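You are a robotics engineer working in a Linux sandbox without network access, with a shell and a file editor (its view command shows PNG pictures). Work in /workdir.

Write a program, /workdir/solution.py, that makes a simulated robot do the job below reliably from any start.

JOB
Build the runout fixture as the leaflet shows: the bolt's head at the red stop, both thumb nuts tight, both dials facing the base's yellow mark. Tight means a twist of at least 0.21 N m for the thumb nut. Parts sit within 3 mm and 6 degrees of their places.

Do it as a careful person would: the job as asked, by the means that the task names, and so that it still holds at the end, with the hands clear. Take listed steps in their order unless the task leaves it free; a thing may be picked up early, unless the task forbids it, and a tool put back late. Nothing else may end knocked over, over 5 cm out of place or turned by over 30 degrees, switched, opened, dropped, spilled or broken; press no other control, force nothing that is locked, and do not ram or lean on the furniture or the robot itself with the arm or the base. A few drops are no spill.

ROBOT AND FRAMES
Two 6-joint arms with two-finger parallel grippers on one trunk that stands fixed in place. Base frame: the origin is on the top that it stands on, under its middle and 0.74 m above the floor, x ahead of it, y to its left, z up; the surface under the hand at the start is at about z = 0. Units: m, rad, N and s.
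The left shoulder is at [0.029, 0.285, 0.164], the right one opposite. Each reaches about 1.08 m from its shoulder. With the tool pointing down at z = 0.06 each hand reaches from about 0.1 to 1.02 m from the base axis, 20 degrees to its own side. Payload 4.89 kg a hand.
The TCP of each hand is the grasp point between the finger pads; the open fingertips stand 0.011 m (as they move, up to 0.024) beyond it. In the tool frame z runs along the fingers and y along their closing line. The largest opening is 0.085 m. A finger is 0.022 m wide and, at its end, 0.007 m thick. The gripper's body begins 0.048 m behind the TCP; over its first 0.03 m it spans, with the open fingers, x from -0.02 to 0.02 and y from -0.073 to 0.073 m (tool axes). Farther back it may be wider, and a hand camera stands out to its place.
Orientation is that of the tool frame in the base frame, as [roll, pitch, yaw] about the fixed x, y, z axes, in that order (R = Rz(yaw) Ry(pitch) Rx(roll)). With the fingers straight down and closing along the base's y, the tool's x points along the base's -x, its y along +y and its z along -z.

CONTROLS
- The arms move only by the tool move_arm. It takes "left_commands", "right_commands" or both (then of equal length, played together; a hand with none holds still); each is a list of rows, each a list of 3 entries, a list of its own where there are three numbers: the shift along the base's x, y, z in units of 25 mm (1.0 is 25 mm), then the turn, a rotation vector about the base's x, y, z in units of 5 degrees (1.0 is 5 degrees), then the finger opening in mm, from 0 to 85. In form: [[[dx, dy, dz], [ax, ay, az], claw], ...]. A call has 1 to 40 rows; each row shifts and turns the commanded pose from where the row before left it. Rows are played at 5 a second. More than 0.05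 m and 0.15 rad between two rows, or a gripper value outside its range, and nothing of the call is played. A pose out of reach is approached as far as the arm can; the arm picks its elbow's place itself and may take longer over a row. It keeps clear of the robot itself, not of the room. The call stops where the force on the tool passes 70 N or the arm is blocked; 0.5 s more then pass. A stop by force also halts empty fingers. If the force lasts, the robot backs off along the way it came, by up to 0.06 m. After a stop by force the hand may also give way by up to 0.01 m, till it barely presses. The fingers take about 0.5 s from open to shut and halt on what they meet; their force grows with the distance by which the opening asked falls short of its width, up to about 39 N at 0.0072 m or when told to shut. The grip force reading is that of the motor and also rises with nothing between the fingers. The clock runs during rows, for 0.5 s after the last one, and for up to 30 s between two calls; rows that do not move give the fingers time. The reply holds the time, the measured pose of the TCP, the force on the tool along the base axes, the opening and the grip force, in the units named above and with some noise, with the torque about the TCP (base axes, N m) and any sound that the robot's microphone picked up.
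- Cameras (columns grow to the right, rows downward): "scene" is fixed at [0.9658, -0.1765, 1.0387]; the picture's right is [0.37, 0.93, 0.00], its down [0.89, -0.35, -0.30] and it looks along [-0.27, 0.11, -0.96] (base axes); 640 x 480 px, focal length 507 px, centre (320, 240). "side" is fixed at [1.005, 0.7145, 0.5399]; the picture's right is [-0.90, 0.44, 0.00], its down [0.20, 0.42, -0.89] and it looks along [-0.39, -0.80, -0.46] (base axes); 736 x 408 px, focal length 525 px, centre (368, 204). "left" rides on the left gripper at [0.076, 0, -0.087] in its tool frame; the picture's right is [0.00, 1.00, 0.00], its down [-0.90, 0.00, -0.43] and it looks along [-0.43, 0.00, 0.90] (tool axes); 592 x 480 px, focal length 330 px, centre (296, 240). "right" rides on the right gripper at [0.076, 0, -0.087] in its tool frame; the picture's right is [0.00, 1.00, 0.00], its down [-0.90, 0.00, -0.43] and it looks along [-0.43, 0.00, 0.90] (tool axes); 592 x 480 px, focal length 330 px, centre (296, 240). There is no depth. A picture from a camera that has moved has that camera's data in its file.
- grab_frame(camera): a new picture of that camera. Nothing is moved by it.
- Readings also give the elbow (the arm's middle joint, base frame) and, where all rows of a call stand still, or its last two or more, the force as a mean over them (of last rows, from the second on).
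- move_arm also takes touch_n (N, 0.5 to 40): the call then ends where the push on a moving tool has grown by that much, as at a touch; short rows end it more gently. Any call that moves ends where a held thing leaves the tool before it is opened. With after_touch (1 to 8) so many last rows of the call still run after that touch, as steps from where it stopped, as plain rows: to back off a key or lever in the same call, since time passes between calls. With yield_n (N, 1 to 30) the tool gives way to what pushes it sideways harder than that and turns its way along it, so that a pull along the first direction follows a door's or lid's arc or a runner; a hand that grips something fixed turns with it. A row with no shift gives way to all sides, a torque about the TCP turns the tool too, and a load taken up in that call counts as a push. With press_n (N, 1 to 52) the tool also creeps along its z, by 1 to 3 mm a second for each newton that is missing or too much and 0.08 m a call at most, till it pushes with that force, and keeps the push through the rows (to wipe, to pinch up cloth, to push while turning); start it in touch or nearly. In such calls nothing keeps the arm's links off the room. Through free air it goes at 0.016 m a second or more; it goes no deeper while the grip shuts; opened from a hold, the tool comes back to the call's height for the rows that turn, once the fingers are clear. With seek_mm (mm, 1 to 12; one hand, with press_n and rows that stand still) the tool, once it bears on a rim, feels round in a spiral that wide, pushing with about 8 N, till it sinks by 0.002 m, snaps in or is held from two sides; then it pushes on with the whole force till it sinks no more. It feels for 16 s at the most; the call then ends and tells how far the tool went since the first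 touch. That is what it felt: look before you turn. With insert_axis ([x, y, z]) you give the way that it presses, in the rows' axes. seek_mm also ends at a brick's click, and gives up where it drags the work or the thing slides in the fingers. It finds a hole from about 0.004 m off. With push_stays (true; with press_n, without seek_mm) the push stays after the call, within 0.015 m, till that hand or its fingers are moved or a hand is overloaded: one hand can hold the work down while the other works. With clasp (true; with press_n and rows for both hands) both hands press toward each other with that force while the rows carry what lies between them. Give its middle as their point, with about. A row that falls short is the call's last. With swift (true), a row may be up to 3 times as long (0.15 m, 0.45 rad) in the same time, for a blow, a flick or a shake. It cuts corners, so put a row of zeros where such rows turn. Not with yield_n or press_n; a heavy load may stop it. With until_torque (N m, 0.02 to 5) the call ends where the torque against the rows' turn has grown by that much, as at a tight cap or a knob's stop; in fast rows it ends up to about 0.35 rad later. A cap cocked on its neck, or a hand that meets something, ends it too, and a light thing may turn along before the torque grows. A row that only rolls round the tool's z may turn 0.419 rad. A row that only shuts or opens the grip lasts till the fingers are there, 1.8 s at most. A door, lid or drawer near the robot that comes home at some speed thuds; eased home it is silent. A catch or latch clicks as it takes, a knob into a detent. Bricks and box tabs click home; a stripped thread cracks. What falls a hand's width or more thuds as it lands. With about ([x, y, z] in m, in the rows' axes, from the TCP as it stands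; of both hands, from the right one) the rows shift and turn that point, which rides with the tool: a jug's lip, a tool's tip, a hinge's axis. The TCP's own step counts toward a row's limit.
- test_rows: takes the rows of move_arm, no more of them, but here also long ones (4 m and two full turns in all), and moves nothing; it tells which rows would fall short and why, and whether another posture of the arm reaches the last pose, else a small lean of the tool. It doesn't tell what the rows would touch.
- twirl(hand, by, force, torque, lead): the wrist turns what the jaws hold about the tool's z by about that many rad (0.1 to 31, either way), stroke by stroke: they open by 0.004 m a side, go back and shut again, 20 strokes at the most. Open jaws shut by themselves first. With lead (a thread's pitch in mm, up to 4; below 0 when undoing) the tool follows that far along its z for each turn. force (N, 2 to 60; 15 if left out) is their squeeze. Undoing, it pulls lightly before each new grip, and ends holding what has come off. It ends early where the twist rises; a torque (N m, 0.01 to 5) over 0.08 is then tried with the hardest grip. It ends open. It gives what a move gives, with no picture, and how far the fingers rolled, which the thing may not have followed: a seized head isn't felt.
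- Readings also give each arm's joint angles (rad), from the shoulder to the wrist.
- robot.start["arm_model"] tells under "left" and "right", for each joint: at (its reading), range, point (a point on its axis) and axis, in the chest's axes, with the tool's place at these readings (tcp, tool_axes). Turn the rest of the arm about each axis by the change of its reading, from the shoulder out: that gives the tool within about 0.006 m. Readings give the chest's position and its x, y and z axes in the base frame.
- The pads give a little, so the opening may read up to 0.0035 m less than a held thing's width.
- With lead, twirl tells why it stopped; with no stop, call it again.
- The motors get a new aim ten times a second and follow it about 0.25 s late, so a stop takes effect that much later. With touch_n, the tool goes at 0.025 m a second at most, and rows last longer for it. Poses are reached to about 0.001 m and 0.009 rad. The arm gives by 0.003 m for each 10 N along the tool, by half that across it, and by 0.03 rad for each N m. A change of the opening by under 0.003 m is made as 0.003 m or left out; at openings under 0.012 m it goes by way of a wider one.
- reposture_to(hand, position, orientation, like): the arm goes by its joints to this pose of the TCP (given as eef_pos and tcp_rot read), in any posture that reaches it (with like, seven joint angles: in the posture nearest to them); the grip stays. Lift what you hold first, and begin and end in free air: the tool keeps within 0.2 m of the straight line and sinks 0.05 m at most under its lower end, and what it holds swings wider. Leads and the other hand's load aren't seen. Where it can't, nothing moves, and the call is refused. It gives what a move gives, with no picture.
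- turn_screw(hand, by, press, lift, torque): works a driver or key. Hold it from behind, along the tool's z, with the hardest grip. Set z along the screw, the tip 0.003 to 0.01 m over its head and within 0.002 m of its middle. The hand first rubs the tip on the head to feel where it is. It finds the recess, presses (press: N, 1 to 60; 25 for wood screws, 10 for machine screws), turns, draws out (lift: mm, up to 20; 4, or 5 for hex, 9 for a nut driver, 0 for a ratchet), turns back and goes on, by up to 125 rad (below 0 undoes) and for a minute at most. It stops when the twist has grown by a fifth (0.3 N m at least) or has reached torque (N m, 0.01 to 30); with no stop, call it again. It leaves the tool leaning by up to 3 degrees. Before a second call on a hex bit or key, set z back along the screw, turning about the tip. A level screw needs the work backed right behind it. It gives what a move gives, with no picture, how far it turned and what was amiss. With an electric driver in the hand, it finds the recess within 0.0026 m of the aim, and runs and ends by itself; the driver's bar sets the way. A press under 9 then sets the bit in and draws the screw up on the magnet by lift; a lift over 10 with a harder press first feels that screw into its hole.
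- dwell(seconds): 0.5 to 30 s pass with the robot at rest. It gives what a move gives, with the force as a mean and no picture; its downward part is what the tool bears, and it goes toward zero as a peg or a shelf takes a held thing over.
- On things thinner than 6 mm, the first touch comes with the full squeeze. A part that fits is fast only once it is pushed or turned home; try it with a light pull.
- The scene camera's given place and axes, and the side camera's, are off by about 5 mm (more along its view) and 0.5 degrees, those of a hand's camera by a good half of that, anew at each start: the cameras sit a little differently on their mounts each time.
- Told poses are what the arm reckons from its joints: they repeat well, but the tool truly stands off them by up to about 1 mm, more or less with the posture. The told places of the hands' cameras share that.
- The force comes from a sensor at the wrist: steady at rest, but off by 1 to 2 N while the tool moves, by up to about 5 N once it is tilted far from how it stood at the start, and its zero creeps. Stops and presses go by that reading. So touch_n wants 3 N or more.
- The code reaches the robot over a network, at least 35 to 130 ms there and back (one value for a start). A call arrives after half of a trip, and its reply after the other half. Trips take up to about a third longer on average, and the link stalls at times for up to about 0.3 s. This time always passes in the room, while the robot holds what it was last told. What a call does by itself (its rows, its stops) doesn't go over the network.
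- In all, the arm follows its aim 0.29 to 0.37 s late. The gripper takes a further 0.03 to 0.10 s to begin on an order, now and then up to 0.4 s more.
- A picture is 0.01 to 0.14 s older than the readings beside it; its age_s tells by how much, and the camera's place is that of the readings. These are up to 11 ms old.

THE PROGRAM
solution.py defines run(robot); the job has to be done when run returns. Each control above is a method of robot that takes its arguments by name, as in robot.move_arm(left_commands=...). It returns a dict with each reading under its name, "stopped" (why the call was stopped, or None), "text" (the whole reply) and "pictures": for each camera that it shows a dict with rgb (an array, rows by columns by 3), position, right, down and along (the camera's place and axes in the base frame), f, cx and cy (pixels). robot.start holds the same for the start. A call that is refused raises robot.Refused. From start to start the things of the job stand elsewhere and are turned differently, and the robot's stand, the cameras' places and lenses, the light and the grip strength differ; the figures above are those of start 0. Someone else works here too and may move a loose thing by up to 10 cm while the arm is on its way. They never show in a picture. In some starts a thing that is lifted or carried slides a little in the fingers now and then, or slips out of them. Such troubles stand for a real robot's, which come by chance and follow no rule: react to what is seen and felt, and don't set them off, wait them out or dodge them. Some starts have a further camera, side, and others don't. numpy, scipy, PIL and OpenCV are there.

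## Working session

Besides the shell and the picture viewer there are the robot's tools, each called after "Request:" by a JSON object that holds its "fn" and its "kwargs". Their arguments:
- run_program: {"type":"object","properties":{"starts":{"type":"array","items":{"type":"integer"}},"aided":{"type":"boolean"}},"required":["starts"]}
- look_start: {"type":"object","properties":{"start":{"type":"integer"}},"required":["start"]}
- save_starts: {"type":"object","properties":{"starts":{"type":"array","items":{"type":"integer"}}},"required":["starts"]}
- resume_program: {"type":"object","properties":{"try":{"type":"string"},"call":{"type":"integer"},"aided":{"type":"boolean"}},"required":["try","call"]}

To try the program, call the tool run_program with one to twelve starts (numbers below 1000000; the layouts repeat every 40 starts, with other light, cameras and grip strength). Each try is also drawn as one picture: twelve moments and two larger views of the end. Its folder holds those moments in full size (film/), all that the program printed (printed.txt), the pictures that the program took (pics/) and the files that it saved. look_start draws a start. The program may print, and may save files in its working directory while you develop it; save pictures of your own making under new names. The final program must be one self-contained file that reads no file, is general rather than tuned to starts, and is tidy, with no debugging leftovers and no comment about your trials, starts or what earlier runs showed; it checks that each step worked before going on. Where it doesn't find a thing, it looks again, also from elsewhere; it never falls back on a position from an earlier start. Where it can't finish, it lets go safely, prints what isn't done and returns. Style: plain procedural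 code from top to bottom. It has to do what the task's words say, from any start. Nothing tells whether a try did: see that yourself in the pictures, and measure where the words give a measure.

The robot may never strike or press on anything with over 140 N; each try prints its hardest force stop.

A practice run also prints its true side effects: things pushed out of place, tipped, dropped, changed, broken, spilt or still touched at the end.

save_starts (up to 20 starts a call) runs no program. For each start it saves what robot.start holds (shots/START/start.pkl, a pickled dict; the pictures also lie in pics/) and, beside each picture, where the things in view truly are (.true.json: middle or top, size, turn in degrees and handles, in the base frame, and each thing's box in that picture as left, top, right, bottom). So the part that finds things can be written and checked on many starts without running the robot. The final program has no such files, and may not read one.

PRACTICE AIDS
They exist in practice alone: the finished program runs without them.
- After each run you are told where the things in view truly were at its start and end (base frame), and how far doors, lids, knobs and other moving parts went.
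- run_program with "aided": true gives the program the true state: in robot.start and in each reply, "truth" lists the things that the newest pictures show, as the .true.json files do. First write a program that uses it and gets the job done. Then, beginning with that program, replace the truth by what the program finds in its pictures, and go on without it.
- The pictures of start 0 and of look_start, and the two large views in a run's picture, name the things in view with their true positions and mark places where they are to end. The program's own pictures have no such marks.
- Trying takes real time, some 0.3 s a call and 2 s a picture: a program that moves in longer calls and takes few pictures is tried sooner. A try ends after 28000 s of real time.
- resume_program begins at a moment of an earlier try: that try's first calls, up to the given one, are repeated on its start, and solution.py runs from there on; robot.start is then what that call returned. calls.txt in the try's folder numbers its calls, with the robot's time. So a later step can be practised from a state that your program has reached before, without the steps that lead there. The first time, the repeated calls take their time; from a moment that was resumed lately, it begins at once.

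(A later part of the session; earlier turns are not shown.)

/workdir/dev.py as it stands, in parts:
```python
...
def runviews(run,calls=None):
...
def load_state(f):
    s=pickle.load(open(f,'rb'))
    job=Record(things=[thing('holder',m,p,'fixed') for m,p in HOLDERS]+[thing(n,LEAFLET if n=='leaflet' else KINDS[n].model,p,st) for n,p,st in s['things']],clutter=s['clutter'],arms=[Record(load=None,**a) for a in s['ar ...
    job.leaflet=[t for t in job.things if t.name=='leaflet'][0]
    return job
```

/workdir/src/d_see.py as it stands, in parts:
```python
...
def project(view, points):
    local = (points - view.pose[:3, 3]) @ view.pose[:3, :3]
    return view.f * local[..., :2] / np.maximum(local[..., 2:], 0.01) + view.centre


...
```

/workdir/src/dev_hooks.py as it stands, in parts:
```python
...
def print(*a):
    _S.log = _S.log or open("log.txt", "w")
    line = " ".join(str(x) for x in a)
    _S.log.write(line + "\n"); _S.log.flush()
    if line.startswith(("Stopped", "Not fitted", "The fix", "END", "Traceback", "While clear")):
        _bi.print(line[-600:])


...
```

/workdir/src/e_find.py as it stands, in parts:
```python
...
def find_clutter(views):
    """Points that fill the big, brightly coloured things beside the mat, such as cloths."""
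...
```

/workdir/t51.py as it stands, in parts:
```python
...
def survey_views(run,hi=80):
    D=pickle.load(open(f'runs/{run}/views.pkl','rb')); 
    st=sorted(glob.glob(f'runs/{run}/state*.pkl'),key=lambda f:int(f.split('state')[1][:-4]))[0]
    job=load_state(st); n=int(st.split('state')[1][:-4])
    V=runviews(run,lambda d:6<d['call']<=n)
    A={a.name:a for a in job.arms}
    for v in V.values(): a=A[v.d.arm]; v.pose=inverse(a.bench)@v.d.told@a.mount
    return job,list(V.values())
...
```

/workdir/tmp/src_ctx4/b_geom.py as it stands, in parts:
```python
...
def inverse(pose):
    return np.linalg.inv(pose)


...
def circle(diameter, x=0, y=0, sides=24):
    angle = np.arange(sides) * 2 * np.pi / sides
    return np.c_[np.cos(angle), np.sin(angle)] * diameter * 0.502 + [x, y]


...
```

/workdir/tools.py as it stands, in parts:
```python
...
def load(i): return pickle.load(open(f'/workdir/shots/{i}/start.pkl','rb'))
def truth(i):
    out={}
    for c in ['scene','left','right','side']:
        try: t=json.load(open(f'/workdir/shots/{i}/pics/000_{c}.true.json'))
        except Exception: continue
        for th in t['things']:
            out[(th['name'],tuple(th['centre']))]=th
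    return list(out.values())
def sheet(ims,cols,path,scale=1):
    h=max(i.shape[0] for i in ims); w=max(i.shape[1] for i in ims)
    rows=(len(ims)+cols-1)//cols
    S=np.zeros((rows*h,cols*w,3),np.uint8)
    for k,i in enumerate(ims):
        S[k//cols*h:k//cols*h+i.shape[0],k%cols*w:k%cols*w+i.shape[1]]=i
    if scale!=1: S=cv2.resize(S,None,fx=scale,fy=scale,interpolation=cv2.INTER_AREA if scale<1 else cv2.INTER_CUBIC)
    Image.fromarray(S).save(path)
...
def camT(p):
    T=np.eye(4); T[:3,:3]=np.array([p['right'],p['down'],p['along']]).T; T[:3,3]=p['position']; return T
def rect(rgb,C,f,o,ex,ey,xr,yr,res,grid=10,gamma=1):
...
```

```bash
cd /workdir; ls runs/026_start16 | head -50; cut -c1-230 runs/026_start16/log.txt | sed -n 1,75p; cat runs/026_start16/*.txt | grep -i -A10 "side eff" | head -30
```

```text
calls.txt
film
film.png
log.txt
pics
printed.txt
solution.py
state124.pkl
state150.pkl
state176.pkl
state182.pkl
state208.pkl
state235.pkl
state256.pkl
state275.pkl
state295.pkl
state314.pkl
state338.pkl
state359.pkl
state388.pkl
state413.pkl
state432.pkl
state451.pkl
state471.pkl
state492.pkl
state513.pkl
state533.pkl
state560.pkl
state578.pkl
state628.pkl
state640.pkl
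state690.pkl
state740.pkl
state79.pkl
state790.pkl
state840.pkl
state98.pkl
views.pkl
  #6 t10 located leaflet at[-98.6 -50.7   0. ] d[-98.6 -50.7   0. ] r[0.  0.  3.5] s0.57
calibrated right [ 0.4 -0.1 -0. ] [-3.2  1.1 -0.7  3.1  3.3  4.4] 0.791778547471387
calibrated left [ 0.4 -0.1 -0. ] [ 1.4 -0.6  4.   1.6  5.7 -3.3] 0.6998230016384448
  #79 t100 found stop at[ -35.  -262.1   42. ] d[0. 0. 0.] r[0. 0. 0.] s0.66 up[-0.  0.  1.]
  #79 t100 found bridge at[104.8   0.1  24. ] d[0. 0. 0.] r[0. 0. 0.] s0.68 up[-0.  0.  1.]
  #79 t100 found bolt at[175.4  -0.4  26. ] d[0. 0. 0.] r[0. 0. 0.] s0.54 up[ 0. -0.  1.]
  #79 t100 found column at[170.6 196.9  65. ] d[0. 0. 0.] r[0. 0. 0.] s0.49 up[ 0. -0.  1.]
  #79 t100 found washer at[101.8 264.4  20. ] d[0. 0. 0.] r[0. 0. 0.] s0.55 up[-0. -0.  1.]
  #79 t100 found column at[101.4 196.3  65. ] d[0. 0. 0.] r[0. 0. 0.] s0.44 up[-0. -0.  1.]
  #79 t100 found washer at[171.6 264.4  20. ] d[0. 0. 0.] r[0. 0. 0.] s0.51 up[-0. -0.  1.]
  #79 t100 found dowel at[  10.1 -227.    27. ] d[0. 0. 0.] r[0. 0. 0.] s0.61 up[0. 0. 1.]
  #79 t100 found riser at[  59.9 -262.    16. ] d[0. 0. 0.] r[0. 0. 0.] s0.70 up[ 0. -0.  1.]
  #79 t100 found dowel at[  64.  -381.9   17. ] d[0. 0. 0.] r[0. 0. 0.] s0.57 up[-0. -0.  1.]
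  #79 t100 found dowel at[ -42.8 -301.3   27. ] d[0. 0. 0.] r[0. 0. 0.] s0.56 up[-0. -0.  1.]
  #79 t100 found vee at[  11.4 -374.8   20. ] d[0. 0. 0.] r[0. 0. 0.] s0.60 up[0.1 0.2 1. ]
  #79 t100 found vee at[ 131.9 -384.3   19.4] d[0. 0. 0.] r[0. 0. 0.] s0.59 up[ 0.1 -0.1  1. ]
  #79 t100 found riser at[ 187.8 -137.2   16. ] d[0. 0. 0.] r[0. 0. 0.] s0.65 up[-0.  0.  1.]
  #79 t100 found nut at[240.2 343.2   8. ] d[0. 0. 0.] r[0. 0. 0.] s0.56 up[-0. -0.  1.]
  #79 t100 found dial at[-31.2 458.2  10.6] d[0. 0. 0.] r[0. 0. 0.] s0.45 up[-1. -0. -0.]
  #79 t100 found nut at[130.7 348.2  18. ] d[0. 0. 0.] r[0. 0. 0.] s0.51 up[-0. -0.  1.]
  #79 t100 found dowel at[  64.9 -133.1   27. ] d[0. 0. 0.] r[0. 0. 0.] s0.41 up[ 0. -0.  1.]
  #79 t100 found dial at[172.4 360.1  19.6] d[0. 0. 0.] r[0. 0. 0.] s0.46 up[-1.   0.1  0.3]
CHECKPOINT call 79 done 0 t100 cpu131 missing []
  #85 t138 located nut at[130.5 348.4  18. ] d[-0.2  0.2  0. ] r[-0.  -0.   2.8] s0.44
  #85 t138 located dial at[172.4 359.5  19.5] d[ 0.  -0.5 -0.1] r[ 1.   1.2 -0.7] s0.46
plan dial left True 2.9 34.0 52.0 54 68 70 [ 3. -0. 12.]
  #87 t148 glance dial at[172.8 360.4  19.5] d[0.5 0.9 0. ] r[-0.   0.   0.4] s0.48
  #88 t150 l n7 {'touch_n': 6} at[168.4 357.4  31.4] err[ 0.2 -0.2  0.1] F[0.6 1.  0.4] T[-17.  11.   1.] g0.0 w68.4  
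  #93 t158 slide dial at[ 2.9 -0.  12.3] d[0. 0. 0.] r[0. 0. 0.] s0.40
  #94 t163 l n17 {'touch_n': 4} at[-14.7 236.4  86.8] err[0.7 0.2 3. ] F[ 0.  -1.8  0.7] T[32.  0.  9.] g35.5 w54.0 stopped in row 17 (left hand): the force on the tool changed by as much as was asked; the commanded pose now lies 
  #94 t163 lowered dial at[-14.7 236.4  86.8] d[ 0.7  0.2 -0. ] r[ 0.  -0.1 -0.4] s0.00
  #98 t167 glance dial at[-14.2 225.6  81. ] d[0.2 0.4 0. ] r[-0.   0.   0.7] s0.42
CHECKPOINT call 98 done 0 t167 cpu144 missing []
  #104 t175 located dial at[-29.9 458.4  10.6] d[1.3 0.2 0. ] r[-0.  -0.  -1.5] s0.45
plan dial left True 2.8 45.0 45.0 54 70 70 [-3.  0. 15.]
  #106 t180 glance dial at[-30.3 458.5  10.6] d[-0.4  0.   0. ] r[0.  0.  0.2] s0.46
  #107 t182 l n7 {'touch_n': 6} at[-25.  466.2  24.3] err[0.3 0.4 0.7] F[-0.4 -2.2  1.1] T[34. -7. -6.] g0.0 w70.0  
  #112 t197 slide dial at[-0.6  0.  18.5] d[3.3 0.  1.4] r[-0.3 -8.   0.2] s0.34
  #114 t199 slide dial at[-1.   0.  19.9] d[-0.4  0.   1.4] r[ 5.1  4.4 -4.2] s0.41
  #116 t202 slide dial at[-1.4  0.  18.9] d[-0.4  0.  -1. ] r[-1.2  0.8  1.1] s0.41
  #118 t204 slide dial at[-1.4  0.  18.9] d[0. 0. 0.] r[0. 0. 0.] s0.41
  #119 t208 l n17 {'touch_n': 4} at[-20.3 302.2 109.9] err[ 0.6 -0.4 18.8] F[ 0.6  2.2 -2.2] T[-24.   5.   0.] g35.2 w52.0 stopped in row 15 (left hand): the force on the tool changed by as much as was asked; the commanded pose no
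  #119 t208 lowered dial at[-20.3 302.2 109.9] d[ 0.6 -0.4 15.8] r[-0.2 -0.2  0.1] s0.00
  #120 t210 l n8 {'press_n': 9, 'yield_n': 1.5, 'insert_axis': [0, 0, -1]} at[-20.4 302.5  94.3] err[ -0.1   0.3 -15.6] F[0.3 5.  9.3] T[-6. -5.  3.] g35.7 w52.0  
  #120 t210 pressed dial at[-20.4 302.5  94.3] d[ 0.5 -0.1  0.2] r[ 0.3 -0.7  0.1] s0.00
  #124 t214 glance dial at[-14.7 313.8  82.1] d[ 0.2 -1.1  0. ] r[ 0.   0.  -1.5] s0.46
CHECKPOINT call 124 done 0 t214 cpu149 missing []
  #131 t227 located dowel at[  65.4 -133.1   27. ] d[0.4 0.  0. ] r[-0.   0.   2.2] s0.55
plan dowel right True 0.3 0.0 0.0 12 28 28 [ 0.  0. 21.]
  #133 t229 glance dowel at[  65.1 -133.    27. ] d[-0.3  0.1  0. ] r[-0.   0.   0.5] s0.52
  #134 t232 r n7 {'touch_n': 6} at[  65.1 -133.3   48.3] err[-0.2 -0.2  0.3] F[0.  0.  1.1] T[ 2. -2.  0.] g0.0 w28.4  
  #139 t237 slide dowel at[-0.1  0.  21.3] d[0. 0. 0.] r[0. 0. 0.] s0.48
  #140 t240 r n10 {'touch_n': 4} at[-19.4 -62.   61.2] err[ 0.7 -0.   7.9] F[ 2.3  0.9 -5.2] T[ 3. -9.  1.] g35.4 w12.0 stopped in row 10 (right hand): the force on the tool changed by as much as was asked; the commanded pose now 
  #140 t240 lowered dowel at[-19.4 -62.   61.2] d[ 0.7 -0.   4.9] r[ 0.1 -0.1  0.1] s0.00
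  #141 t242 r n8 {'press_n': 16, 'yield_n': 1.5, 'insert_axis': [0, 0, -1]} at[-19.2 -61.8  56.3] err[ 0.2  0.2 -4.9] F[-2.7 -1.1 16. ] T[4. 2. 1.] g35.6 w12.0  
  #141 t242 pressed dowel at[-19.2 -61.8  56.3] d[0.9 0.2 0. ] r[-0.1  0.1  0.1] s0.00
  #146 t249 r n3 {'touch_n': 4} at[-21.4 -62.5  76.7] err[-1.4 -0.5  0.5] F[-0.3 -0.3  0.6] T[ 5. -5. -1.] g29.3 w0.0  
  #147 t251 r n7 {'press_n': 20, 'yield_n': 1.5} at[-21.5 -62.4  76.4] err[-1.2 -0.3  0.1] F[-1.1 -0.2 18.5] T[ 5. -6.  0.] g25.7 w0.0  
  #147 t251 pushed dowel at[-21.5 -62.4  76.4] d[-1.5 -0.4  0.2] r[ 0.1 -0.1 -0. ] s20.00
  #148 t253 r n7 {'press_n': 28, 'yield_n': 1.5} at[-21.7 -62.4  76.4] err[-0.2  0.   7.8] F[ 0.4  0.9 25.5] T[ 6. -9.  0.] g26.1 w0.0  
  #148 t253 pushed dowel at[-21.7 -62.4  76.4] d[-1.7 -0.4  0.2] r[ 0.2 -0.4  0. ] s28.00
  #150 t255 glance dowel at[-19.7 -61.7  35.2] d[0.3 0.3 0. ] r[ 0.   0.  -1.4] s0.32
CHECKPOINT call 150 done 1 t255 cpu151 missing []
  #156 t261 located stop at[ -34.8 -262.1   42. ] d[0.3 0.1 0. ] r[-0.   0.  -4.7] s0.61
  #156 t261 located riser at[  60. -262.   16.] d[ 0.1 -0.   0. ] r[ 0.  -0.   0.1] s0.63
  #156 t261 located dowel at[  10.1 -227.2   27. ] d[ 0.1 -0.1  0. ] r[-0.   0.   7.5] s0.54
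plan dowel right True 0.4 0.0 0.0 12 28 28 [ 0.  0. 21.]
  #158 t263 glance dowel at[  10.2 -226.9   27. ] d[0.1 0.3 0. ] r[ 0. -0. -3.] s0.50
  #159 t266 r n7 {'touch_n': 6} at[   9.4 -227.6   47.9] err[-0.7 -0.5 -0.1] F[ 0.  -0.2  0.7] T[ 4.  0. -1.] g0.1 w28.1  
  #164 t271 slide dowel at[-0.8  0.  20.9] d[0. 0. 0.] r[0. 0. 0.] s0.55
  #165 t274 r n10 {'touch_n': 4} at[ 19.3 -61.5  64.5] err[ 0.1  0.5 11.6] F[ 1.3 -0.3 -3.2] T[  5. -10.   1.] g35.8 w12.0 stopped in row 9 (right hand): the force on the tool changed by as much as was asked; the commanded pose no
  #165 t274 lowered dowel at[ 19.3 -61.5  64.5] d[0.1 0.5 8.6] r[-0.1  0.3 -0.2] s0.00
  #166 t276 r n8 {'press_n': 16, 'yield_n': 1.5, 'insert_axis': [0, 0, -1]} at[ 19.8 -62.   59.3] err[ 0.5 -0.5 -5.2] F[ 1.2  0.7 11.6] T[ 6. -1. -1.] g36.0 w12.0  
  #166 t276 pressed dowel at[ 19.8 -62.   59.3] d[ 0.6 -0.   3.4] r[ 0.   0.1 -0.2] s0.00
  #167 t278 r n8 {'press_n': 16, 'yield_n': 1.5, 'insert_axis': [0, 0, -1]} at[ 19.5 -61.9  58.1] err[-0.3  0.1  3.7] F[ 0.1  0.2 14.9] T[ 6. -1.  1.] g35.7 w12.0  
```

```bash
cd /workdir; cut -c1-230 runs/026_start16/log.txt | sed -n 275,330p; cat tv.py; cat dev.py
```

```text
plan nut left True 0.6 0.0 0.0 28 44 44 [ 0.  0. 18.]
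  #500 t948 glance nut at[240.6 342.7   8. ] d[ 0.2 -0.   0. ] r[-0.  -0.   0.8] s0.41
  #501 t950 l n5 {'touch_n': 6} at[240.4 342.7  26. ] err[ 0.  -0.1 -0.4] F[ 0.8 -0.8  1.1] T[8. 9. 1.] g0.0 w44.4  
  #506 t957 slide nut at[ 0.   0.  17.9] d[0. 0. 0.] r[0. 0. 0.] s0.44
  #507 t960 l n11 {'touch_n': 4} at[ -0.2 129.9 151. ] err[-0.2 -0.1 12.1] F[1.2 0.1 2.3] T[-6.  4.  1.] g35.5 w28.1 stopped in row 10 (left hand): the force on the tool changed by as much as was asked; the commanded pose now lies
  #507 t960 lowered nut at[ -0.2 129.9 151. ] d[-0.2 -0.1  9.1] r[0.1 0.  0.2] s0.00
  #508 t1021 twirled 16.057 None w41.599999999999994 nut at[  0.7 130.3 146.3] d[0. 0. 0.] r[0. 0. 0.] s0.00
  #509 t1084 twirled 15.708 None w41.599999999999994 nut at[  0.6 130.3 142.1] d[0. 0. 0.] r[0. 0. 0.] s0.00
  #510 t1120 twirled 5.498 the twist at the wrist rose to the torque asked for w41.599999999999994 nut at[  1.  130.5 140. ] d[0. 0. 0.] r[0. 0. 0.] s0.00
  #513 t1123 glance nut at[  1.  130.4 122.1] d[ 0.1 -0.3  0. ] r[-0.  0. -2.] s0.38
CHECKPOINT call 513 done 17 t1123 cpu200 missing []
  #519 t1132 located dial at[-14.  225.5  81. ] d[0.4 0.4 0. ] r[-0.   0.1 -0.3] s0.45
plan dial left True -0.4 0.0 0.0 19 35 35 [ 0.  1. 16.]
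  #521 t1135 glance dial at[-13.8 225.8  81. ] d[0.2 0.2 0. ] r[-0.   0.   0.5] s0.46
  #522 t1138 l n11 {'touch_n': 6} at[-13.7 224.3  98.1] err[ 0.5 -0.3  0.7] F[ 1.  -0.4  1.7] T[ 2. 12.  2.] g0.0 w35.2  
  #527 t1148 slide dial at[ 0.6  0.9 17.1] d[0. 0. 0.] r[0. 0. 0.] s0.35
  #528 t1151 l n17 {'touch_n': 4} at[  0.5 -32.7 175.2] err[-0.4 -0.2 18.1] F[ 0.  -0.9 -1.2] T[23.  4.  0.] g35.6 w18.8 stopped in row 15 (left hand): the force on the tool changed by as much as was asked; the commanded pose now 
  #528 t1151 lowered dial at[  0.5 -32.7 175.2] d[-0.4 -0.2 15.1] r[ 0.1 -0.1  0.3] s0.00
  #529 t1153 l n8 {'press_n': 9, 'yield_n': 1.5, 'insert_axis': [0, 0, -1]} at[  0.3 -32.5 159.8] err[ -0.2   0.2 -15.4] F[-0.7  2.3  3.3] T[19. 12.  2.] g35.9 w18.8  
  #529 t1153 pressed dial at[  0.3 -32.5 159.8] d[-0.6 -0.  -0.3] r[-0.1 -0.2  0.3] s0.00
  #533 t1158 glance dial at[ -0.  -33.2 143.1] d[ 0.6 -0.1  0. ] r[-0.  -0.   0.5] s0.51
CHECKPOINT call 533 done 18 t1158 cpu203 missing []
  #539 t1167 located dial at[-13.7 314.7  81. ] d[ 1.3 -0.1 -1.1] r[-0.1  0.3 -1. ] s0.42
plan dial left True -0.5 0.0 0.0 19 35 35 [-0. -1. 16.]
  #541 t1170 glance dial at[-12.9 314.8  81. ] d[0.8 0.1 0. ] r[-0.  -0.   0.4] s0.37
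  #542 t1174 l n11 {'touch_n': 6} at[-12.8 314.5  97.7] err[ 0.5 -1.   0.3] F[ 0.5 -0.6  1.7] T[7. 5. 2.] g0.0 w35.2  
  #547 t1185 slide dial at[ 0.9 -0.9 16.6] d[0. 0. 0.] r[0. 0. 0.] s0.28
  #548 t1188 l n17 {'touch_n': 4} at[  1.2  31.4 177.9] err[ 0.3 -0.7 21.3] F[ 0.9 -0.7  2. ] T[9. 7. 2.] g35.8 w19.2 stopped in row 14 (left hand): the force on the tool changed by as much as was asked; the commanded pose now lie
  #548 t1188 lowered dial at[  1.2  31.4 177.9] d[ 0.3 -0.7 18.3] r[ 0.  -0.1  0.1] s0.00
  #549 t1191 l n8 {'press_n': 9, 'yield_n': 1.5, 'insert_axis': [0, 0, -1]} at[  1.5  31.4 177.5] err[ 0.3  0.  -0.4] F[0.  0.6 9.8] T[10.  3.  1.] g35.6 w19.6  
  #549 t1191 pressed dial at[  1.5  31.4 177.5] d[ 0.6 -0.7 17.9] r[ 0.  -0.2  0.1] s0.00
  #550 t1196 l n2 {'press_n': 9, 'seek_mm': 5, 'insert_axis': [0, 0, -1]} at[ -0.4  32.6 159.5] err[ -1.9   1.1 -13.9] F[ 0.7 -0.2  2.2] T[6. 0. 3.] g35.9 w19.2 stopped in row 2 (left hand): it sank and bears again, or is held fro
  #550 t1196 sought dial at[ -0.4  32.6 159.5] d[-1.3  0.5 -0.1] r[ 0.7 -1.3  0.2] s0.00
  #554 t1200 glance dial at[ -0.7  33.7 142.9] d[0.2 0.  0. ] r[-0.   0.  -0.2] s0.25
  #560 t1206 located dial at[ -2.1  33.3 143.1] d[-1.1 -0.4  0.2] r[-1.2 -2.   1.2] s0.47
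CHECKPOINT call 560 done 19 t1206 cpu211 missing []
  #566 t1219 located bridge at[  0.3   0.6 104.2] d[ 0.3  0.6 -1.8] r[-0.6  1.1 -0.1] s0.36
Trying again: the bridge is not where it was.
   (at #566 t1219)
CHECKPOINT call 578 done 18 t1241 cpu234 missing ['bridge']
CHECKPOINT call 628 done 18 t1322 cpu254 missing ['bridge']
CHECKPOINT call 640 done 18 t1356 cpu264 missing ['bridge']
CHECKPOINT call 690 done 18 t1429 cpu284 missing ['bridge']
CHECKPOINT call 740 done 18 t1508 cpu302 missing ['bridge']
CHECKPOINT call 790 done 18 t1585 cpu320 missing ['bridge']
CHECKPOINT call 840 done 18 t1662 cpu338 missing ['bridge']
Stopped: a bridge cannot be found.
  #843 t1686 l n13 {'touch_n': 6} at[-204.7  329.2  142.7] err[ 1.4 -1.5  0.9] F[ 0.9 -0.1  0.5] T[ 1.  0. -3.] g0.1 w84.8  
  #844 t1693 l n33 {'touch_n': 12} at[-205.7  164.8  142.4] err[ 0.3 -1.7  0.6] F[0.2 0.7 1. ] T[ 1. -8.  1.] g0.1 w84.8  
  #847 t1700 located leaflet at[-96.9 -48.8   0. ] d[5.9 3.6 0. ] r[ 0.   0.  -0.3] s0.41
Not fitted: bridge.
END call 849 t1705 cpu340 setbacks 1 mem 574 cores 2
"""tv.py run call,call,... [name] [r]: crops with model overlay around a part (or held load)"""
from dev import *
run=sys.argv[1]; calls=[]
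for c in sys.argv[2].split(','):
    a=c.split('-'); calls+=range(int(a[0]),int(a[-1])+1)
V=runviews(run,set(calls)); ims=[]
for c,v in V.items():
    T=[(t.model,t.pose) for t in things_of(v) if t.state in('loose','set')]
    if v.d.load: T.append((KINDS[v.d.load].model,v.pose@inverse(v.d.grip@v.d.mount)))
    im=draw(v,T if 'raw' not in sys.argv else [],1,v.rgb.copy()); cv2.putText(im,str(c),(5,20),0,.7,(255,255,0),2); ims.append(im[:430])
n=3 if len(ims)>4 else 2
while len(ims)%n: ims.append(ims[0]*0)
Image.fromarray(np.vstack([np.hstack(ims[i:i+n]) for i in range(0,len(ims),n)])).save('tmp/a.png'); print(list(V))
import glob,pickle,time,tools,sys
exec(''.join(open(f).read() for f in sorted(glob.glob('/workdir/src/[a-j]_*.py'))))
MOUNT0=np.eye(4); MOUNT0[:3,:3]=Rotation.from_matrix(np.array([[0,1,0],[-.9025,0,-.4305],[-.4305,0,.9025]]).T).as_matrix(); MOUNT0[:3,3]=[.0763,0,-.0874]
BL=[np.array([[-1,.15],[1,.15],[1,1],[-1,1]])]
def toolpose(p):
    t=tools.camT(p['pic'])@inverse(MOUNT0); t[:3,:3]=Rotation.from_matrix(t[:3,:3]).as_matrix(); t[:3,3]=p['r'][p['cam']+'_eef_pos']; return t
def dataset(n,verbose=False):
    P=pickle.load(open(f'/workdir/data/{n}.pkl','rb')); out=[]; bases={}
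    for h in('right','left'):
        Q=[p for p in P if p['cam']==h]; T=[toolpose(p) for p in Q]; V=[make_view(p['pic'],t@MOUNT0,BL) for p,t in zip(Q,T)]
        low=np.array([.25,-.4]); vol=edge_volume(V[:1],low,np.array([.7,.4]),.035)
        c=search(BASE,[spin(Z,a) for a in range(-20,21,2)],vol,low,1)[0]
        c,s=fit(BASE,c,V[:1],freedom=np.eye(6)[[0,1,5]])
        idx=[i for i,p in enumerate(Q) if p['tag'] in('base',)]
        m,b,sc=calibrate([V[i] for i in idx],[T[i] for i in idx],MOUNT0,c)
        if verbose: print(n,h,np.round(c[:3,3]*1000,1),round(s,2),np.round(b[:3,3]*1000,1),np.round(np.degrees(gap(EYE,b)[1][2]),2),np.round(np.r_[gap(MOUNT0,m)]*1000,1),round(sc,2))
        for v,t,p in zip(V,T,Q): v.pose=inverse(b)@t@m; v.tag=p['tag']; v.hand=h
        out+=V; bases[h]=b
    return out,bases
def draw(v,things,sc=2,im=None):
    if im is None: im=cv2.resize(v.rgb,None,fx=sc,fy=sc,interpolation=cv2.INTER_CUBIC)
    for m,pose in things:
        for p in project(v,visible_edges(v,m,pose)[:,:3]): cv2.circle(im,(int(round((p[0]+.5)*sc-.5)),int(round((p[1]+.5)*sc-.5))),int(sc>1),(0,255,0),-1)
    return im
def crop(v,m,pose,size=240,r=None,over=True):
    r=r or m.radius*1.3+.008; p=project(v,pose[:3,3]); R=r*v.f/norm(v.pose[:3,3]-pose[:3,3]); k=size/2/R
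    im=cv2.warpAffine(v.rgb,np.array([[k,0,size/2-p[0]*k],[0,k,size/2-p[1]*k]]),(size,size),flags=cv2.INTER_CUBIC)
    if over:
        for q in (project(v,visible_edges(v,m,pose)[:,:3])-p)*k+size/2: cv2.circle(im,(int(round(q[0])),int(round(q[1]))),1,(0,255,0),-1)
    return im
SETS=[1,3,40,42,44,45,46,47,48,49,51,54]
def world(n):
    th,cl,B=pickle.load(open(f'/workdir/tmp/world{n}.pkl','rb')); r=tools.load(n%40)
    job=Record(things=[thing('holder',m,p,'fixed') for m,p in HOLDERS]+[thing(k,LEAFLET,p,'fixed') if k=='leaflet' else thing(k,KINDS[k].model,p,'loose') for k,p in th],clutter=cl,shunned=[],doubted=[],searches=[],arms=[make_arm(r,'right',-1),make_arm(r,'left',1)])
    for a in job.arms: a.bench=B[a.name]
    return job
GOALS=[('dowel',shift(x,y,35)) for y in(-62,62) for x in(-20,20)]+[('riser',shift(0,y,36)@spin(Z,90)) for y in(-62,62)]+[('vee',shift(0,y,56)@spin(Z,90)) for y in(-62,62)]+[('stop',shift(0,-100,50)),('bolt',shift(0,-8,66.8))]+[('column',shift(0,y,73)) for y in(-130,130)]+[('bridge',shift(0,0,106))]+[('washer',shift(0,y,117.5)) for y in(-130,130)]+[('nut',shift(0,y,124)) for y in(-130,130)]+[('dial',shift(0,y,143.5)) for y in(-33,33)]
from PIL import Image
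import os
def runviews(run,calls=None):
    D=pickle.load(open(f'/workdir/runs/{run}/views.pkl','rb')); out={}
    fs=sorted([f for f in glob.glob(f'/workdir/runs/{run}/pics/*.png') if f.endswith(('left.png','right.png'))],key=lambda f:int(os.path.basename(f).split('_')[0]))[-len(D):]
    for d,f in zip(D,fs):
        assert d['arm'] in f
        if calls is not None and not (calls(d) if callable(calls) else d['call'] in calls): continue
        corners=[apply(inverse(d['mount']),s.corners) for s in fingers(round(d['width'])+2,round(d['width']))]
        v=make_view(dict(rgb=np.array(Image.open(f))[...,:3].copy(),f=d['f'],cx=d['centre'][0]+.5,cy=d['centre'][1]+.5),inverse(d['bench'])@d['told']@d['mount'],[c[:,:2]/np.maximum(c[:,2:],.01) for c in corners])
        v.open[-50:]=0; v.d=Record(**d); v.call=d['call']; out[d['call']]=v
    return out
def things_of(v): return [thing('holder',m,p,'fixed') for m,p in HOLDERS]+[thing(n,LEAFLET if n=='leaflet' else KINDS[n].model,p,s) for n,p,s in v.d.things]
def note(*a): pass
np.set_printoptions(suppress=True,linewidth=200,precision=1)
def load_state(f):
    s=pickle.load(open(f,'rb'))
    job=Record(things=[thing('holder',m,p,'fixed') for m,p in HOLDERS]+[thing(n,LEAFLET if n=='leaflet' else KINDS[n].model,p,st) for n,p,st in s['things']],clutter=s['clutter'],arms=[Record(load=None,**a) for a in s['arms']],shunned=[],doubted=[],searches=[])
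    job.leaflet=[t for t in job.things if t.name=='leaflet'][0]
    return job
```

```bash
cd /workdir; python tv.py 026_start16 561-566,100-106
```

```text
[100, 102, 104, 106, 562, 564, 566]
```

View /workdir/tmp/a.png

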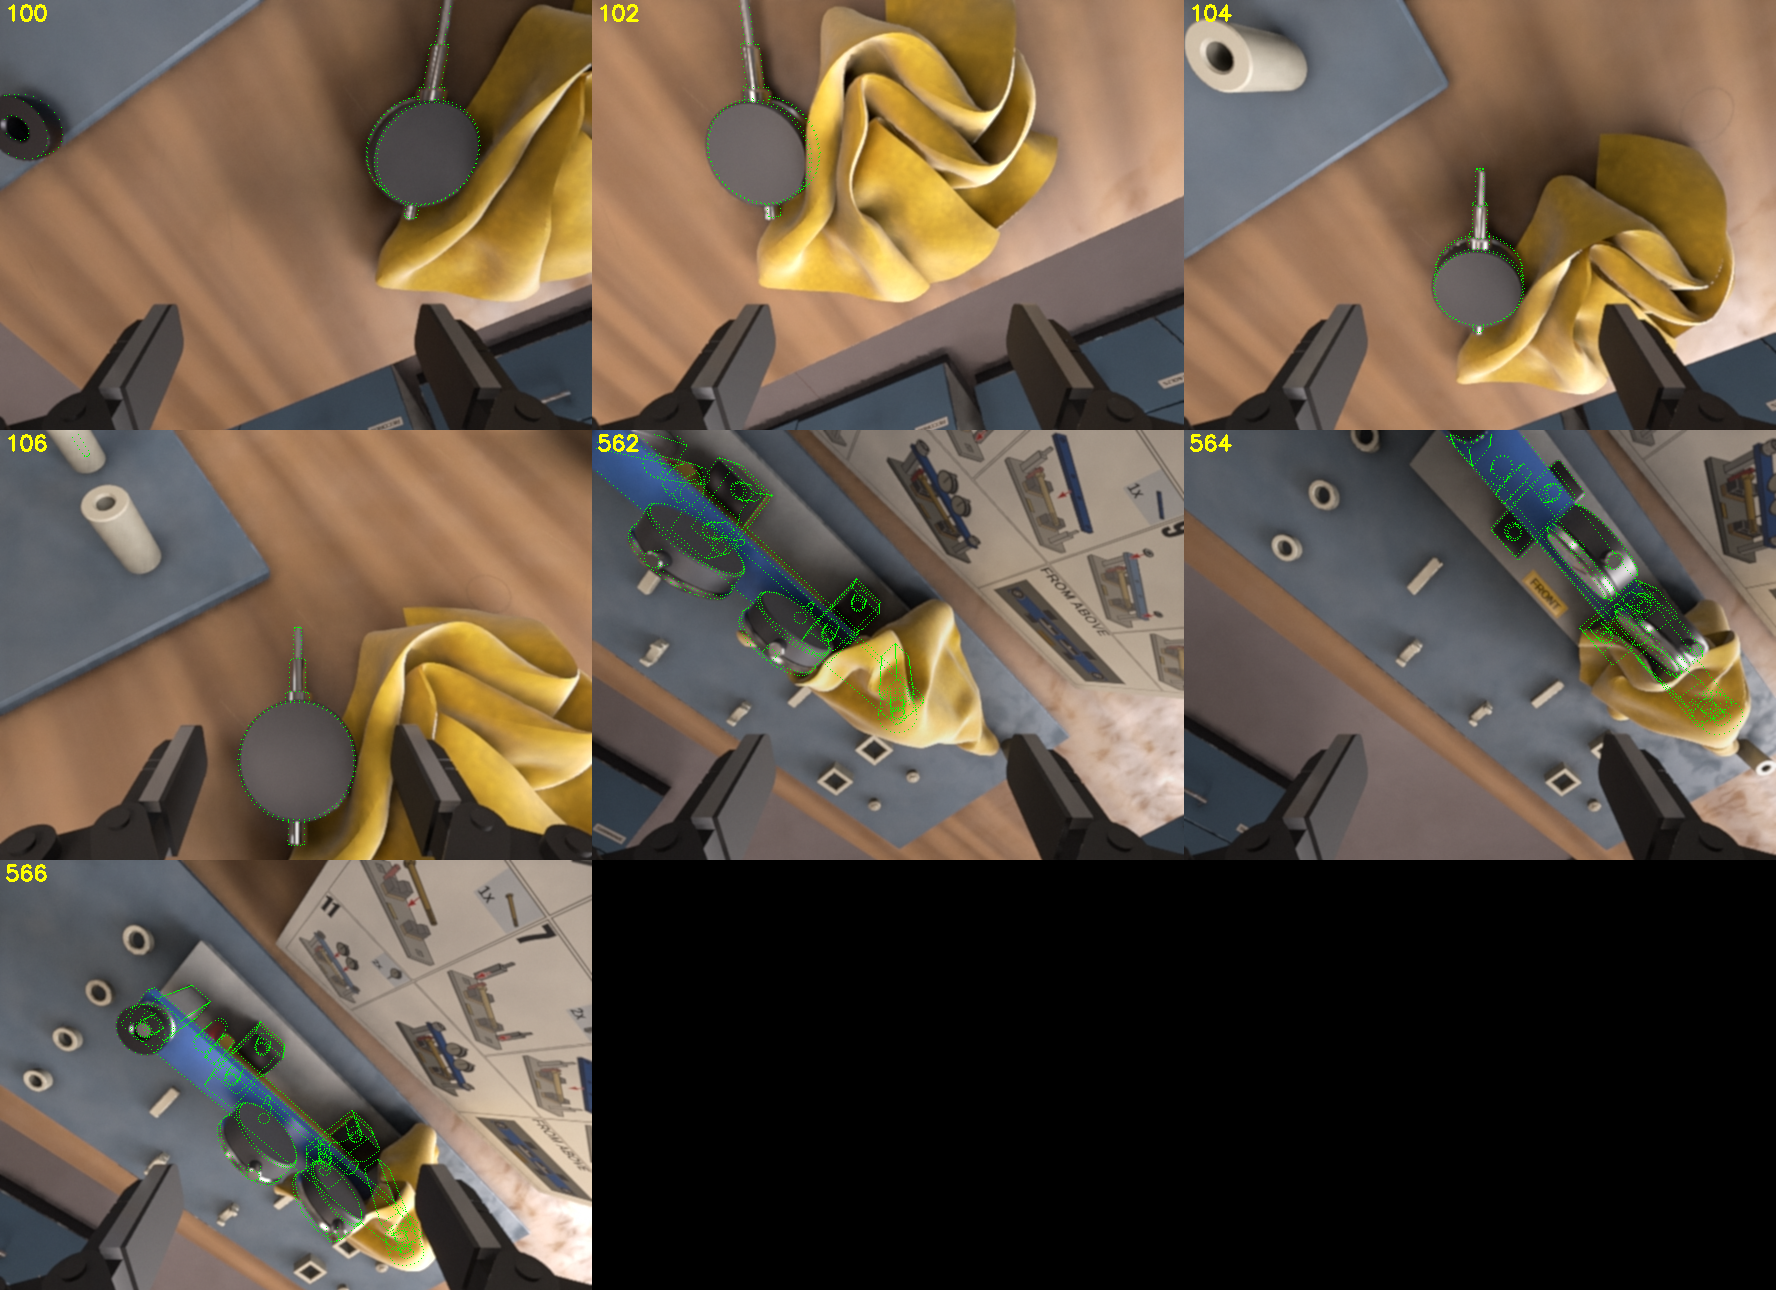

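View /workdir/runs/026_start16/film.png

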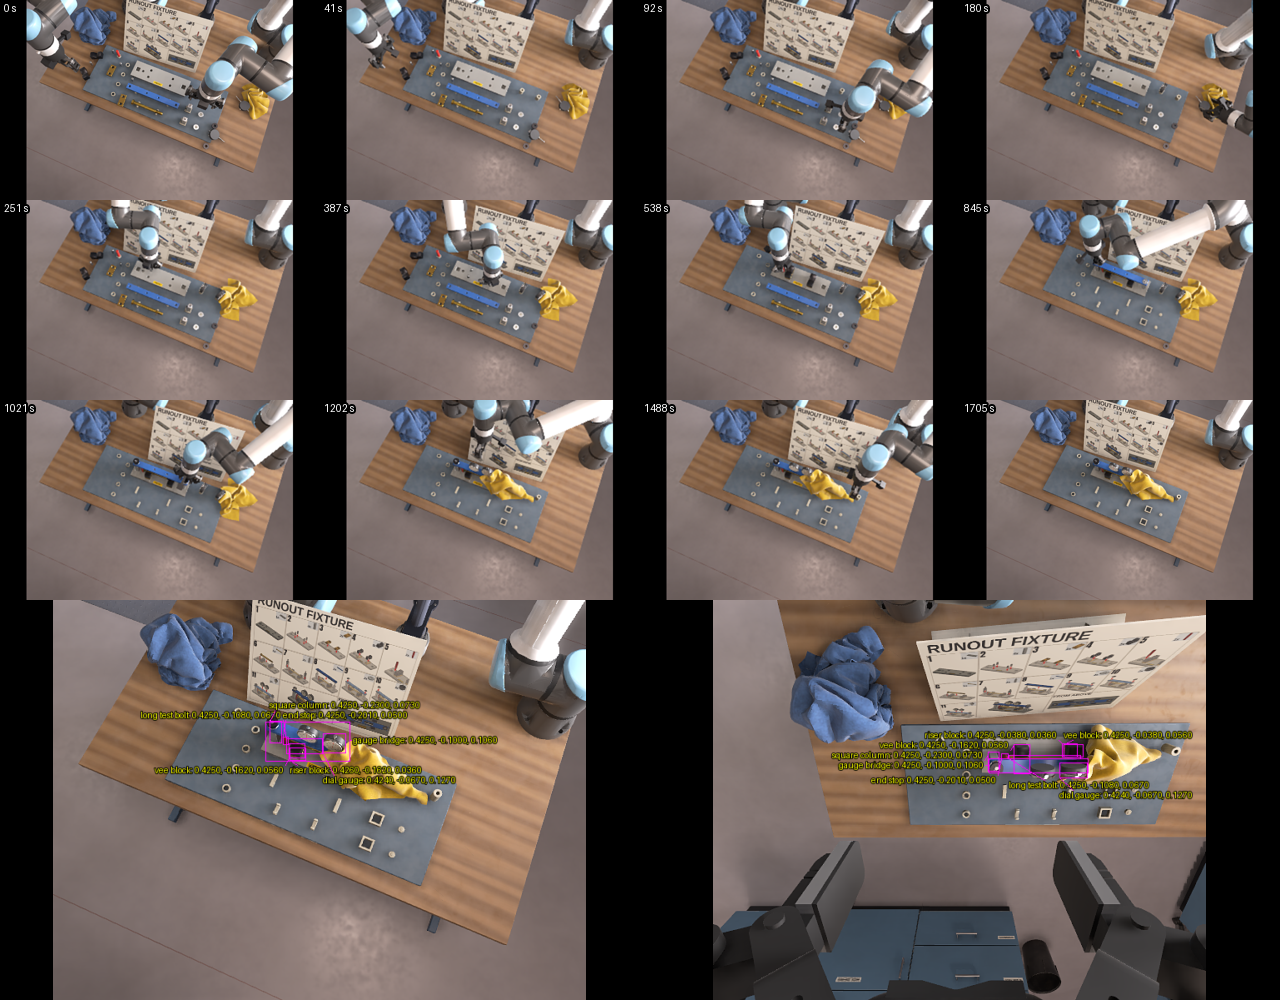

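```bash
cd /workdir; cat > t61.py <<'EOF'
"""t61.py run: clutter points drawn in survey views"""
from dev import *
run=sys.argv[1]
st=sorted(glob.glob(f'runs/{run}/state*.pkl'),key=lambda f:int(f.split('state')[1][:-4]))[0]
job=load_state(st); last=int(st.split('state')[1][:-4])
V=runviews(run,lambda d:d['call']<=last)
for v in V.values():
    a=[x for x in job.arms if x.name==v.d.arm][0]; v.pose=inverse(a.bench)@v.d.told@a.mount
cl=find_clutter(list(V.values())[1:]) if 'new' in sys.argv else job.clutter
print(len(cl), len(cl[cl[:,1]>0]), len(cl[cl[:,1]<0]))
side=float(sys.argv[2])
S=sorted(V.values(),key=lambda v:-side*v.pose[1,3])[:6]
ims=[]
for v in S:
    im=v.rgb.copy()
    for p,z in zip(project(v,cl),cl[:,2]): cv2.circle(im,(int(p[0]),int(p[1])),1,(0,255,0) if z<0.015 else (255,0,0),-1)
    cv2.putText(im,str(v.call),(5,20),0,.7,(255,255,0),2); ims.append(im[:430])
Image.fromarray(np.vstack([np.hstack(ims[i:i+3]) for i in (0,3)])).save('tmp/a.png')
EOF
python t61.py 026_start16 1
```

```text
1074 107 967
```

View /workdir/tmp/a.png

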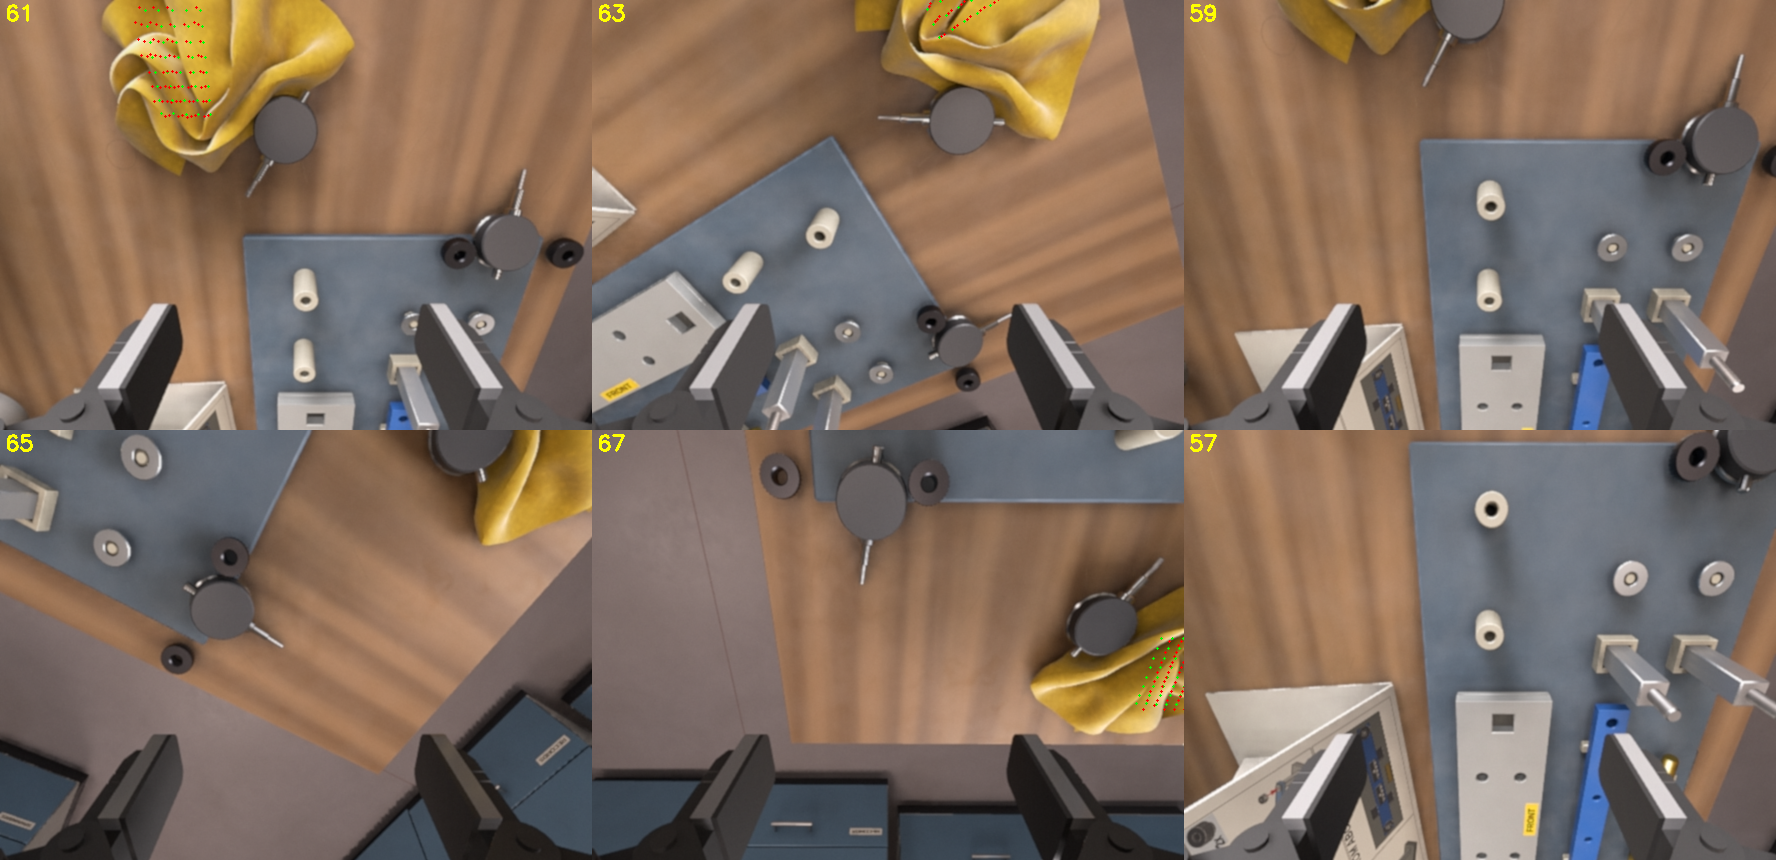

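```bash
cd /workdir; cat tools.py; cat > t62.py <<'EOF'
from dev import *
ims=[]
for n in range(40):
    r=tools.load(n); p=r['pictures']['scene']; im=p['rgb']
    ims.append(im)
    print(n,im.shape, list(r['pictures']))
EOF
python t62.py | head -5; ls shots/16 shots/16/pics; python -c "
import json
d=json.load(open('/workdir/shots/16/pics/'+[f for f in __import__('os').listdir('/workdir/shots/16/pics') if 'scene' in f and 'true' in f][0]))
print(json.dumps(d)[:1500])"
```

```text
import pickle, json, numpy as np, cv2
from PIL import Image
def load(i): return pickle.load(open(f'/workdir/shots/{i}/start.pkl','rb'))
def truth(i):
    out={}
    for c in ['scene','left','right','side']:
        try: t=json.load(open(f'/workdir/shots/{i}/pics/000_{c}.true.json'))
        except Exception: continue
        for th in t['things']:
            out[(th['name'],tuple(th['centre']))]=th
    return list(out.values())
def sheet(ims,cols,path,scale=1):
    h=max(i.shape[0] for i in ims); w=max(i.shape[1] for i in ims)
    rows=(len(ims)+cols-1)//cols
    S=np.zeros((rows*h,cols*w,3),np.uint8)
    for k,i in enumerate(ims):
        S[k//cols*h:k//cols*h+i.shape[0],k%cols*w:k%cols*w+i.shape[1]]=i
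    if scale!=1: S=cv2.resize(S,None,fx=scale,fy=scale,interpolation=cv2.INTER_AREA if scale<1 else cv2.INTER_CUBIC)
    Image.fromarray(S).save(path)
from scipy.spatial.transform import Rotation as Rot
def tcp(r,h):
    T=np.eye(4); T[:3,:3]=Rot.from_euler('xyz',r[h+'_tcp_rot']).as_matrix(); T[:3,3]=r[h+'_eef_pos']; return T
def camT(p):
    T=np.eye(4); T[:3,:3]=np.array([p['right'],p['down'],p['along']]).T; T[:3,3]=p['position']; return T
def rect(rgb,C,f,o,ex,ey,xr,yr,res,grid=10,gamma=1):
    xs=np.arange(xr[0],xr[1],res); ys=np.arange(yr[0],yr[1],res)
    X,Y=np.meshgrid(xs,ys); P=np.array(o)+X[...,None]*np.array(ex)/1000+Y[...,None]*np.array(ey)/1000
    Q=(P-C[:3,3])@C[:3,:3]; u=Q[...,0]/Q[...,2]*f+rgb.shape[1]/2-0.5; v=Q[...,1]/Q[...,2]*f+rgb.shape[0]/2-0.5
    im=cv2.remap(rgb,u.astype('f4'),v.astype('f4'),cv2.INTER_CUBIC)
    im=(255*(im/255.)**gamma).astype(np.uint8)
    if grid:
        ov=im.copy()
        for x in range(int(np.ceil(xr[0]/grid))*grid,int(xr[1]),grid):
            c=int(round((x-xr[0])/res)); cv2.line(ov,(c,0),(c,len(ys)),(0,255,0) if x%(5*grid) else (255,0,0))
            if x%(2*grid)==0: cv2.putText(im,str(x),(c+1,10),0,.38,(255,255,0)); cv2.putText(ov,str(x),(c+1,10),0,.38,(255,255,0))
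        for y in range(int(np.ceil(yr[0]/grid))*grid,int(yr[1]),grid):
            c=int(round((y-yr[0])/res)); cv2.line(ov,(0,c),(len(xs),c),(0,255,0) if y%(5*grid) else (255,0,0))
            if y%(2*grid)==0: cv2.putText(im,str(y),(0,c-1),0,.38,(255,255,0)); cv2.putText(ov,str(y),(0,c-1),0,.38,(255,255,0))
        im=cv2.addWeighted(im,.7,ov,.3,0)
    return im
0 (480, 640, 3) ['scene', 'right', 'left', 'side']
1 (480, 640, 3) ['scene', 'right', 'left', 'side']
2 (480, 640, 3) ['scene', 'right', 'left', 'side']
3 (480, 640, 3) ['scene', 'right', 'left', 'side']
4 (480, 640, 3) ['scene', 'right', 'left', 'side']
shots/16:
pics
start.pkl

shots/16/pics:
000_left.json
000_left.png
000_left.true.json
000_right.json
000_right.png
000_right.true.json
000_scene.json
000_scene.png
000_scene.true.json
000_side.json
000_side.png
000_side.true.json
{"time_s": 0.0, "things": [{"name": "dowel pin", "centre": [0.382, -0.401, 0.027], "size": [0.012, 0.012, 0.034], "yaw": 42.0, "tilt": 0, "foot_top_z": [0.01, 0.044], "box": [204, 117, 212, 129]}, {"name": "dowel pin", "centre": [0.489, -0.482, 0.017], "size": [0.012, 0.012, 0.034], "yaw": 7.0, "tilt": 0, "foot_top_z": [0.0, 0.034], "box": [151, 147, 160, 158]}, {"name": "dowel pin", "centre": [0.49, -0.233, 0.027], "size": [0.012, 0.012, 0.034], "yaw": -74.0, "tilt": 0, "foot_top_z": [0.01, 0.044], "box": [251, 186, 258, 196]}, {"name": "dowel pin", "centre": [0.435, -0.327, 0.027], "size": [0.012, 0.012, 0.034], "yaw": 89.0, "tilt": 0, "foot_top_z": [0.01, 0.044], "box": [223, 149, 231, 160]}, {"name": "riser block", "centre": [0.613, -0.237, 0.016], "size": [0.03, 0.064, 0.012], "yaw": -84.0, "tilt": 0, "foot_top_z": [0.01, 0.022], "box": [218, 225, 241, 257]}, {"name": "vee block", "centre": [0.557, -0.484, 0.02], "size": [0.03, 0.064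, 0.028], "yaw": 139.0, "tilt": 10, "foot_top_z": [0.0, 0.04], "box": [127, 160, 153, 194]}, {"name": "riser block", "centre": [0.485, -0.362, 0.016], "size": [0.03, 0.064, 0.012], "yaw": 90.0, "tilt": 0, "foot_top_z": [0.01, 0.022], "box": [191, 155, 216, 185]}, {"name": "vee block", "centre": [0.436, -0.474, 0.021], "size": [0.03, 0.064, 0.028], "yaw": -159.0, "tilt": 12, "foot_top_z": [0.0, 0.042], "box": [152, 123, 185, 143]}, {"name": "end stop", "centre": [0.39, -0.362, 0.042], "size": [0.014, 0.014, 0.064], "yaw": 90.0, "tilt": 0, "foo
```

```bash
cd /workdir; cat > t62.py <<'EOF'
from dev import *
side=int(sys.argv[1]); ims=[]
for n in range(40):
    r=tools.load(n); T=tools.truth(n)
    st=[t for t in T if t['name']=='end stop'][0]['centre']; o=np.array([st[0]+.035,st[1]+.262,0.015])
    p=r['pictures']['scene']
    im=tools.rect(p['rgb'],tools.camT(p),p['f'],o,[0,side,0],[1,0,0],(280,660),(-330,200),2,grid=0)
    cv2.putText(im,str(n),(5,20),0,.7,(255,255,0),2); ims.append(im)
tools.sheet(ims,10,'tmp/a.png')
EOF
python t62.py 1
```

```text
(no output)
```

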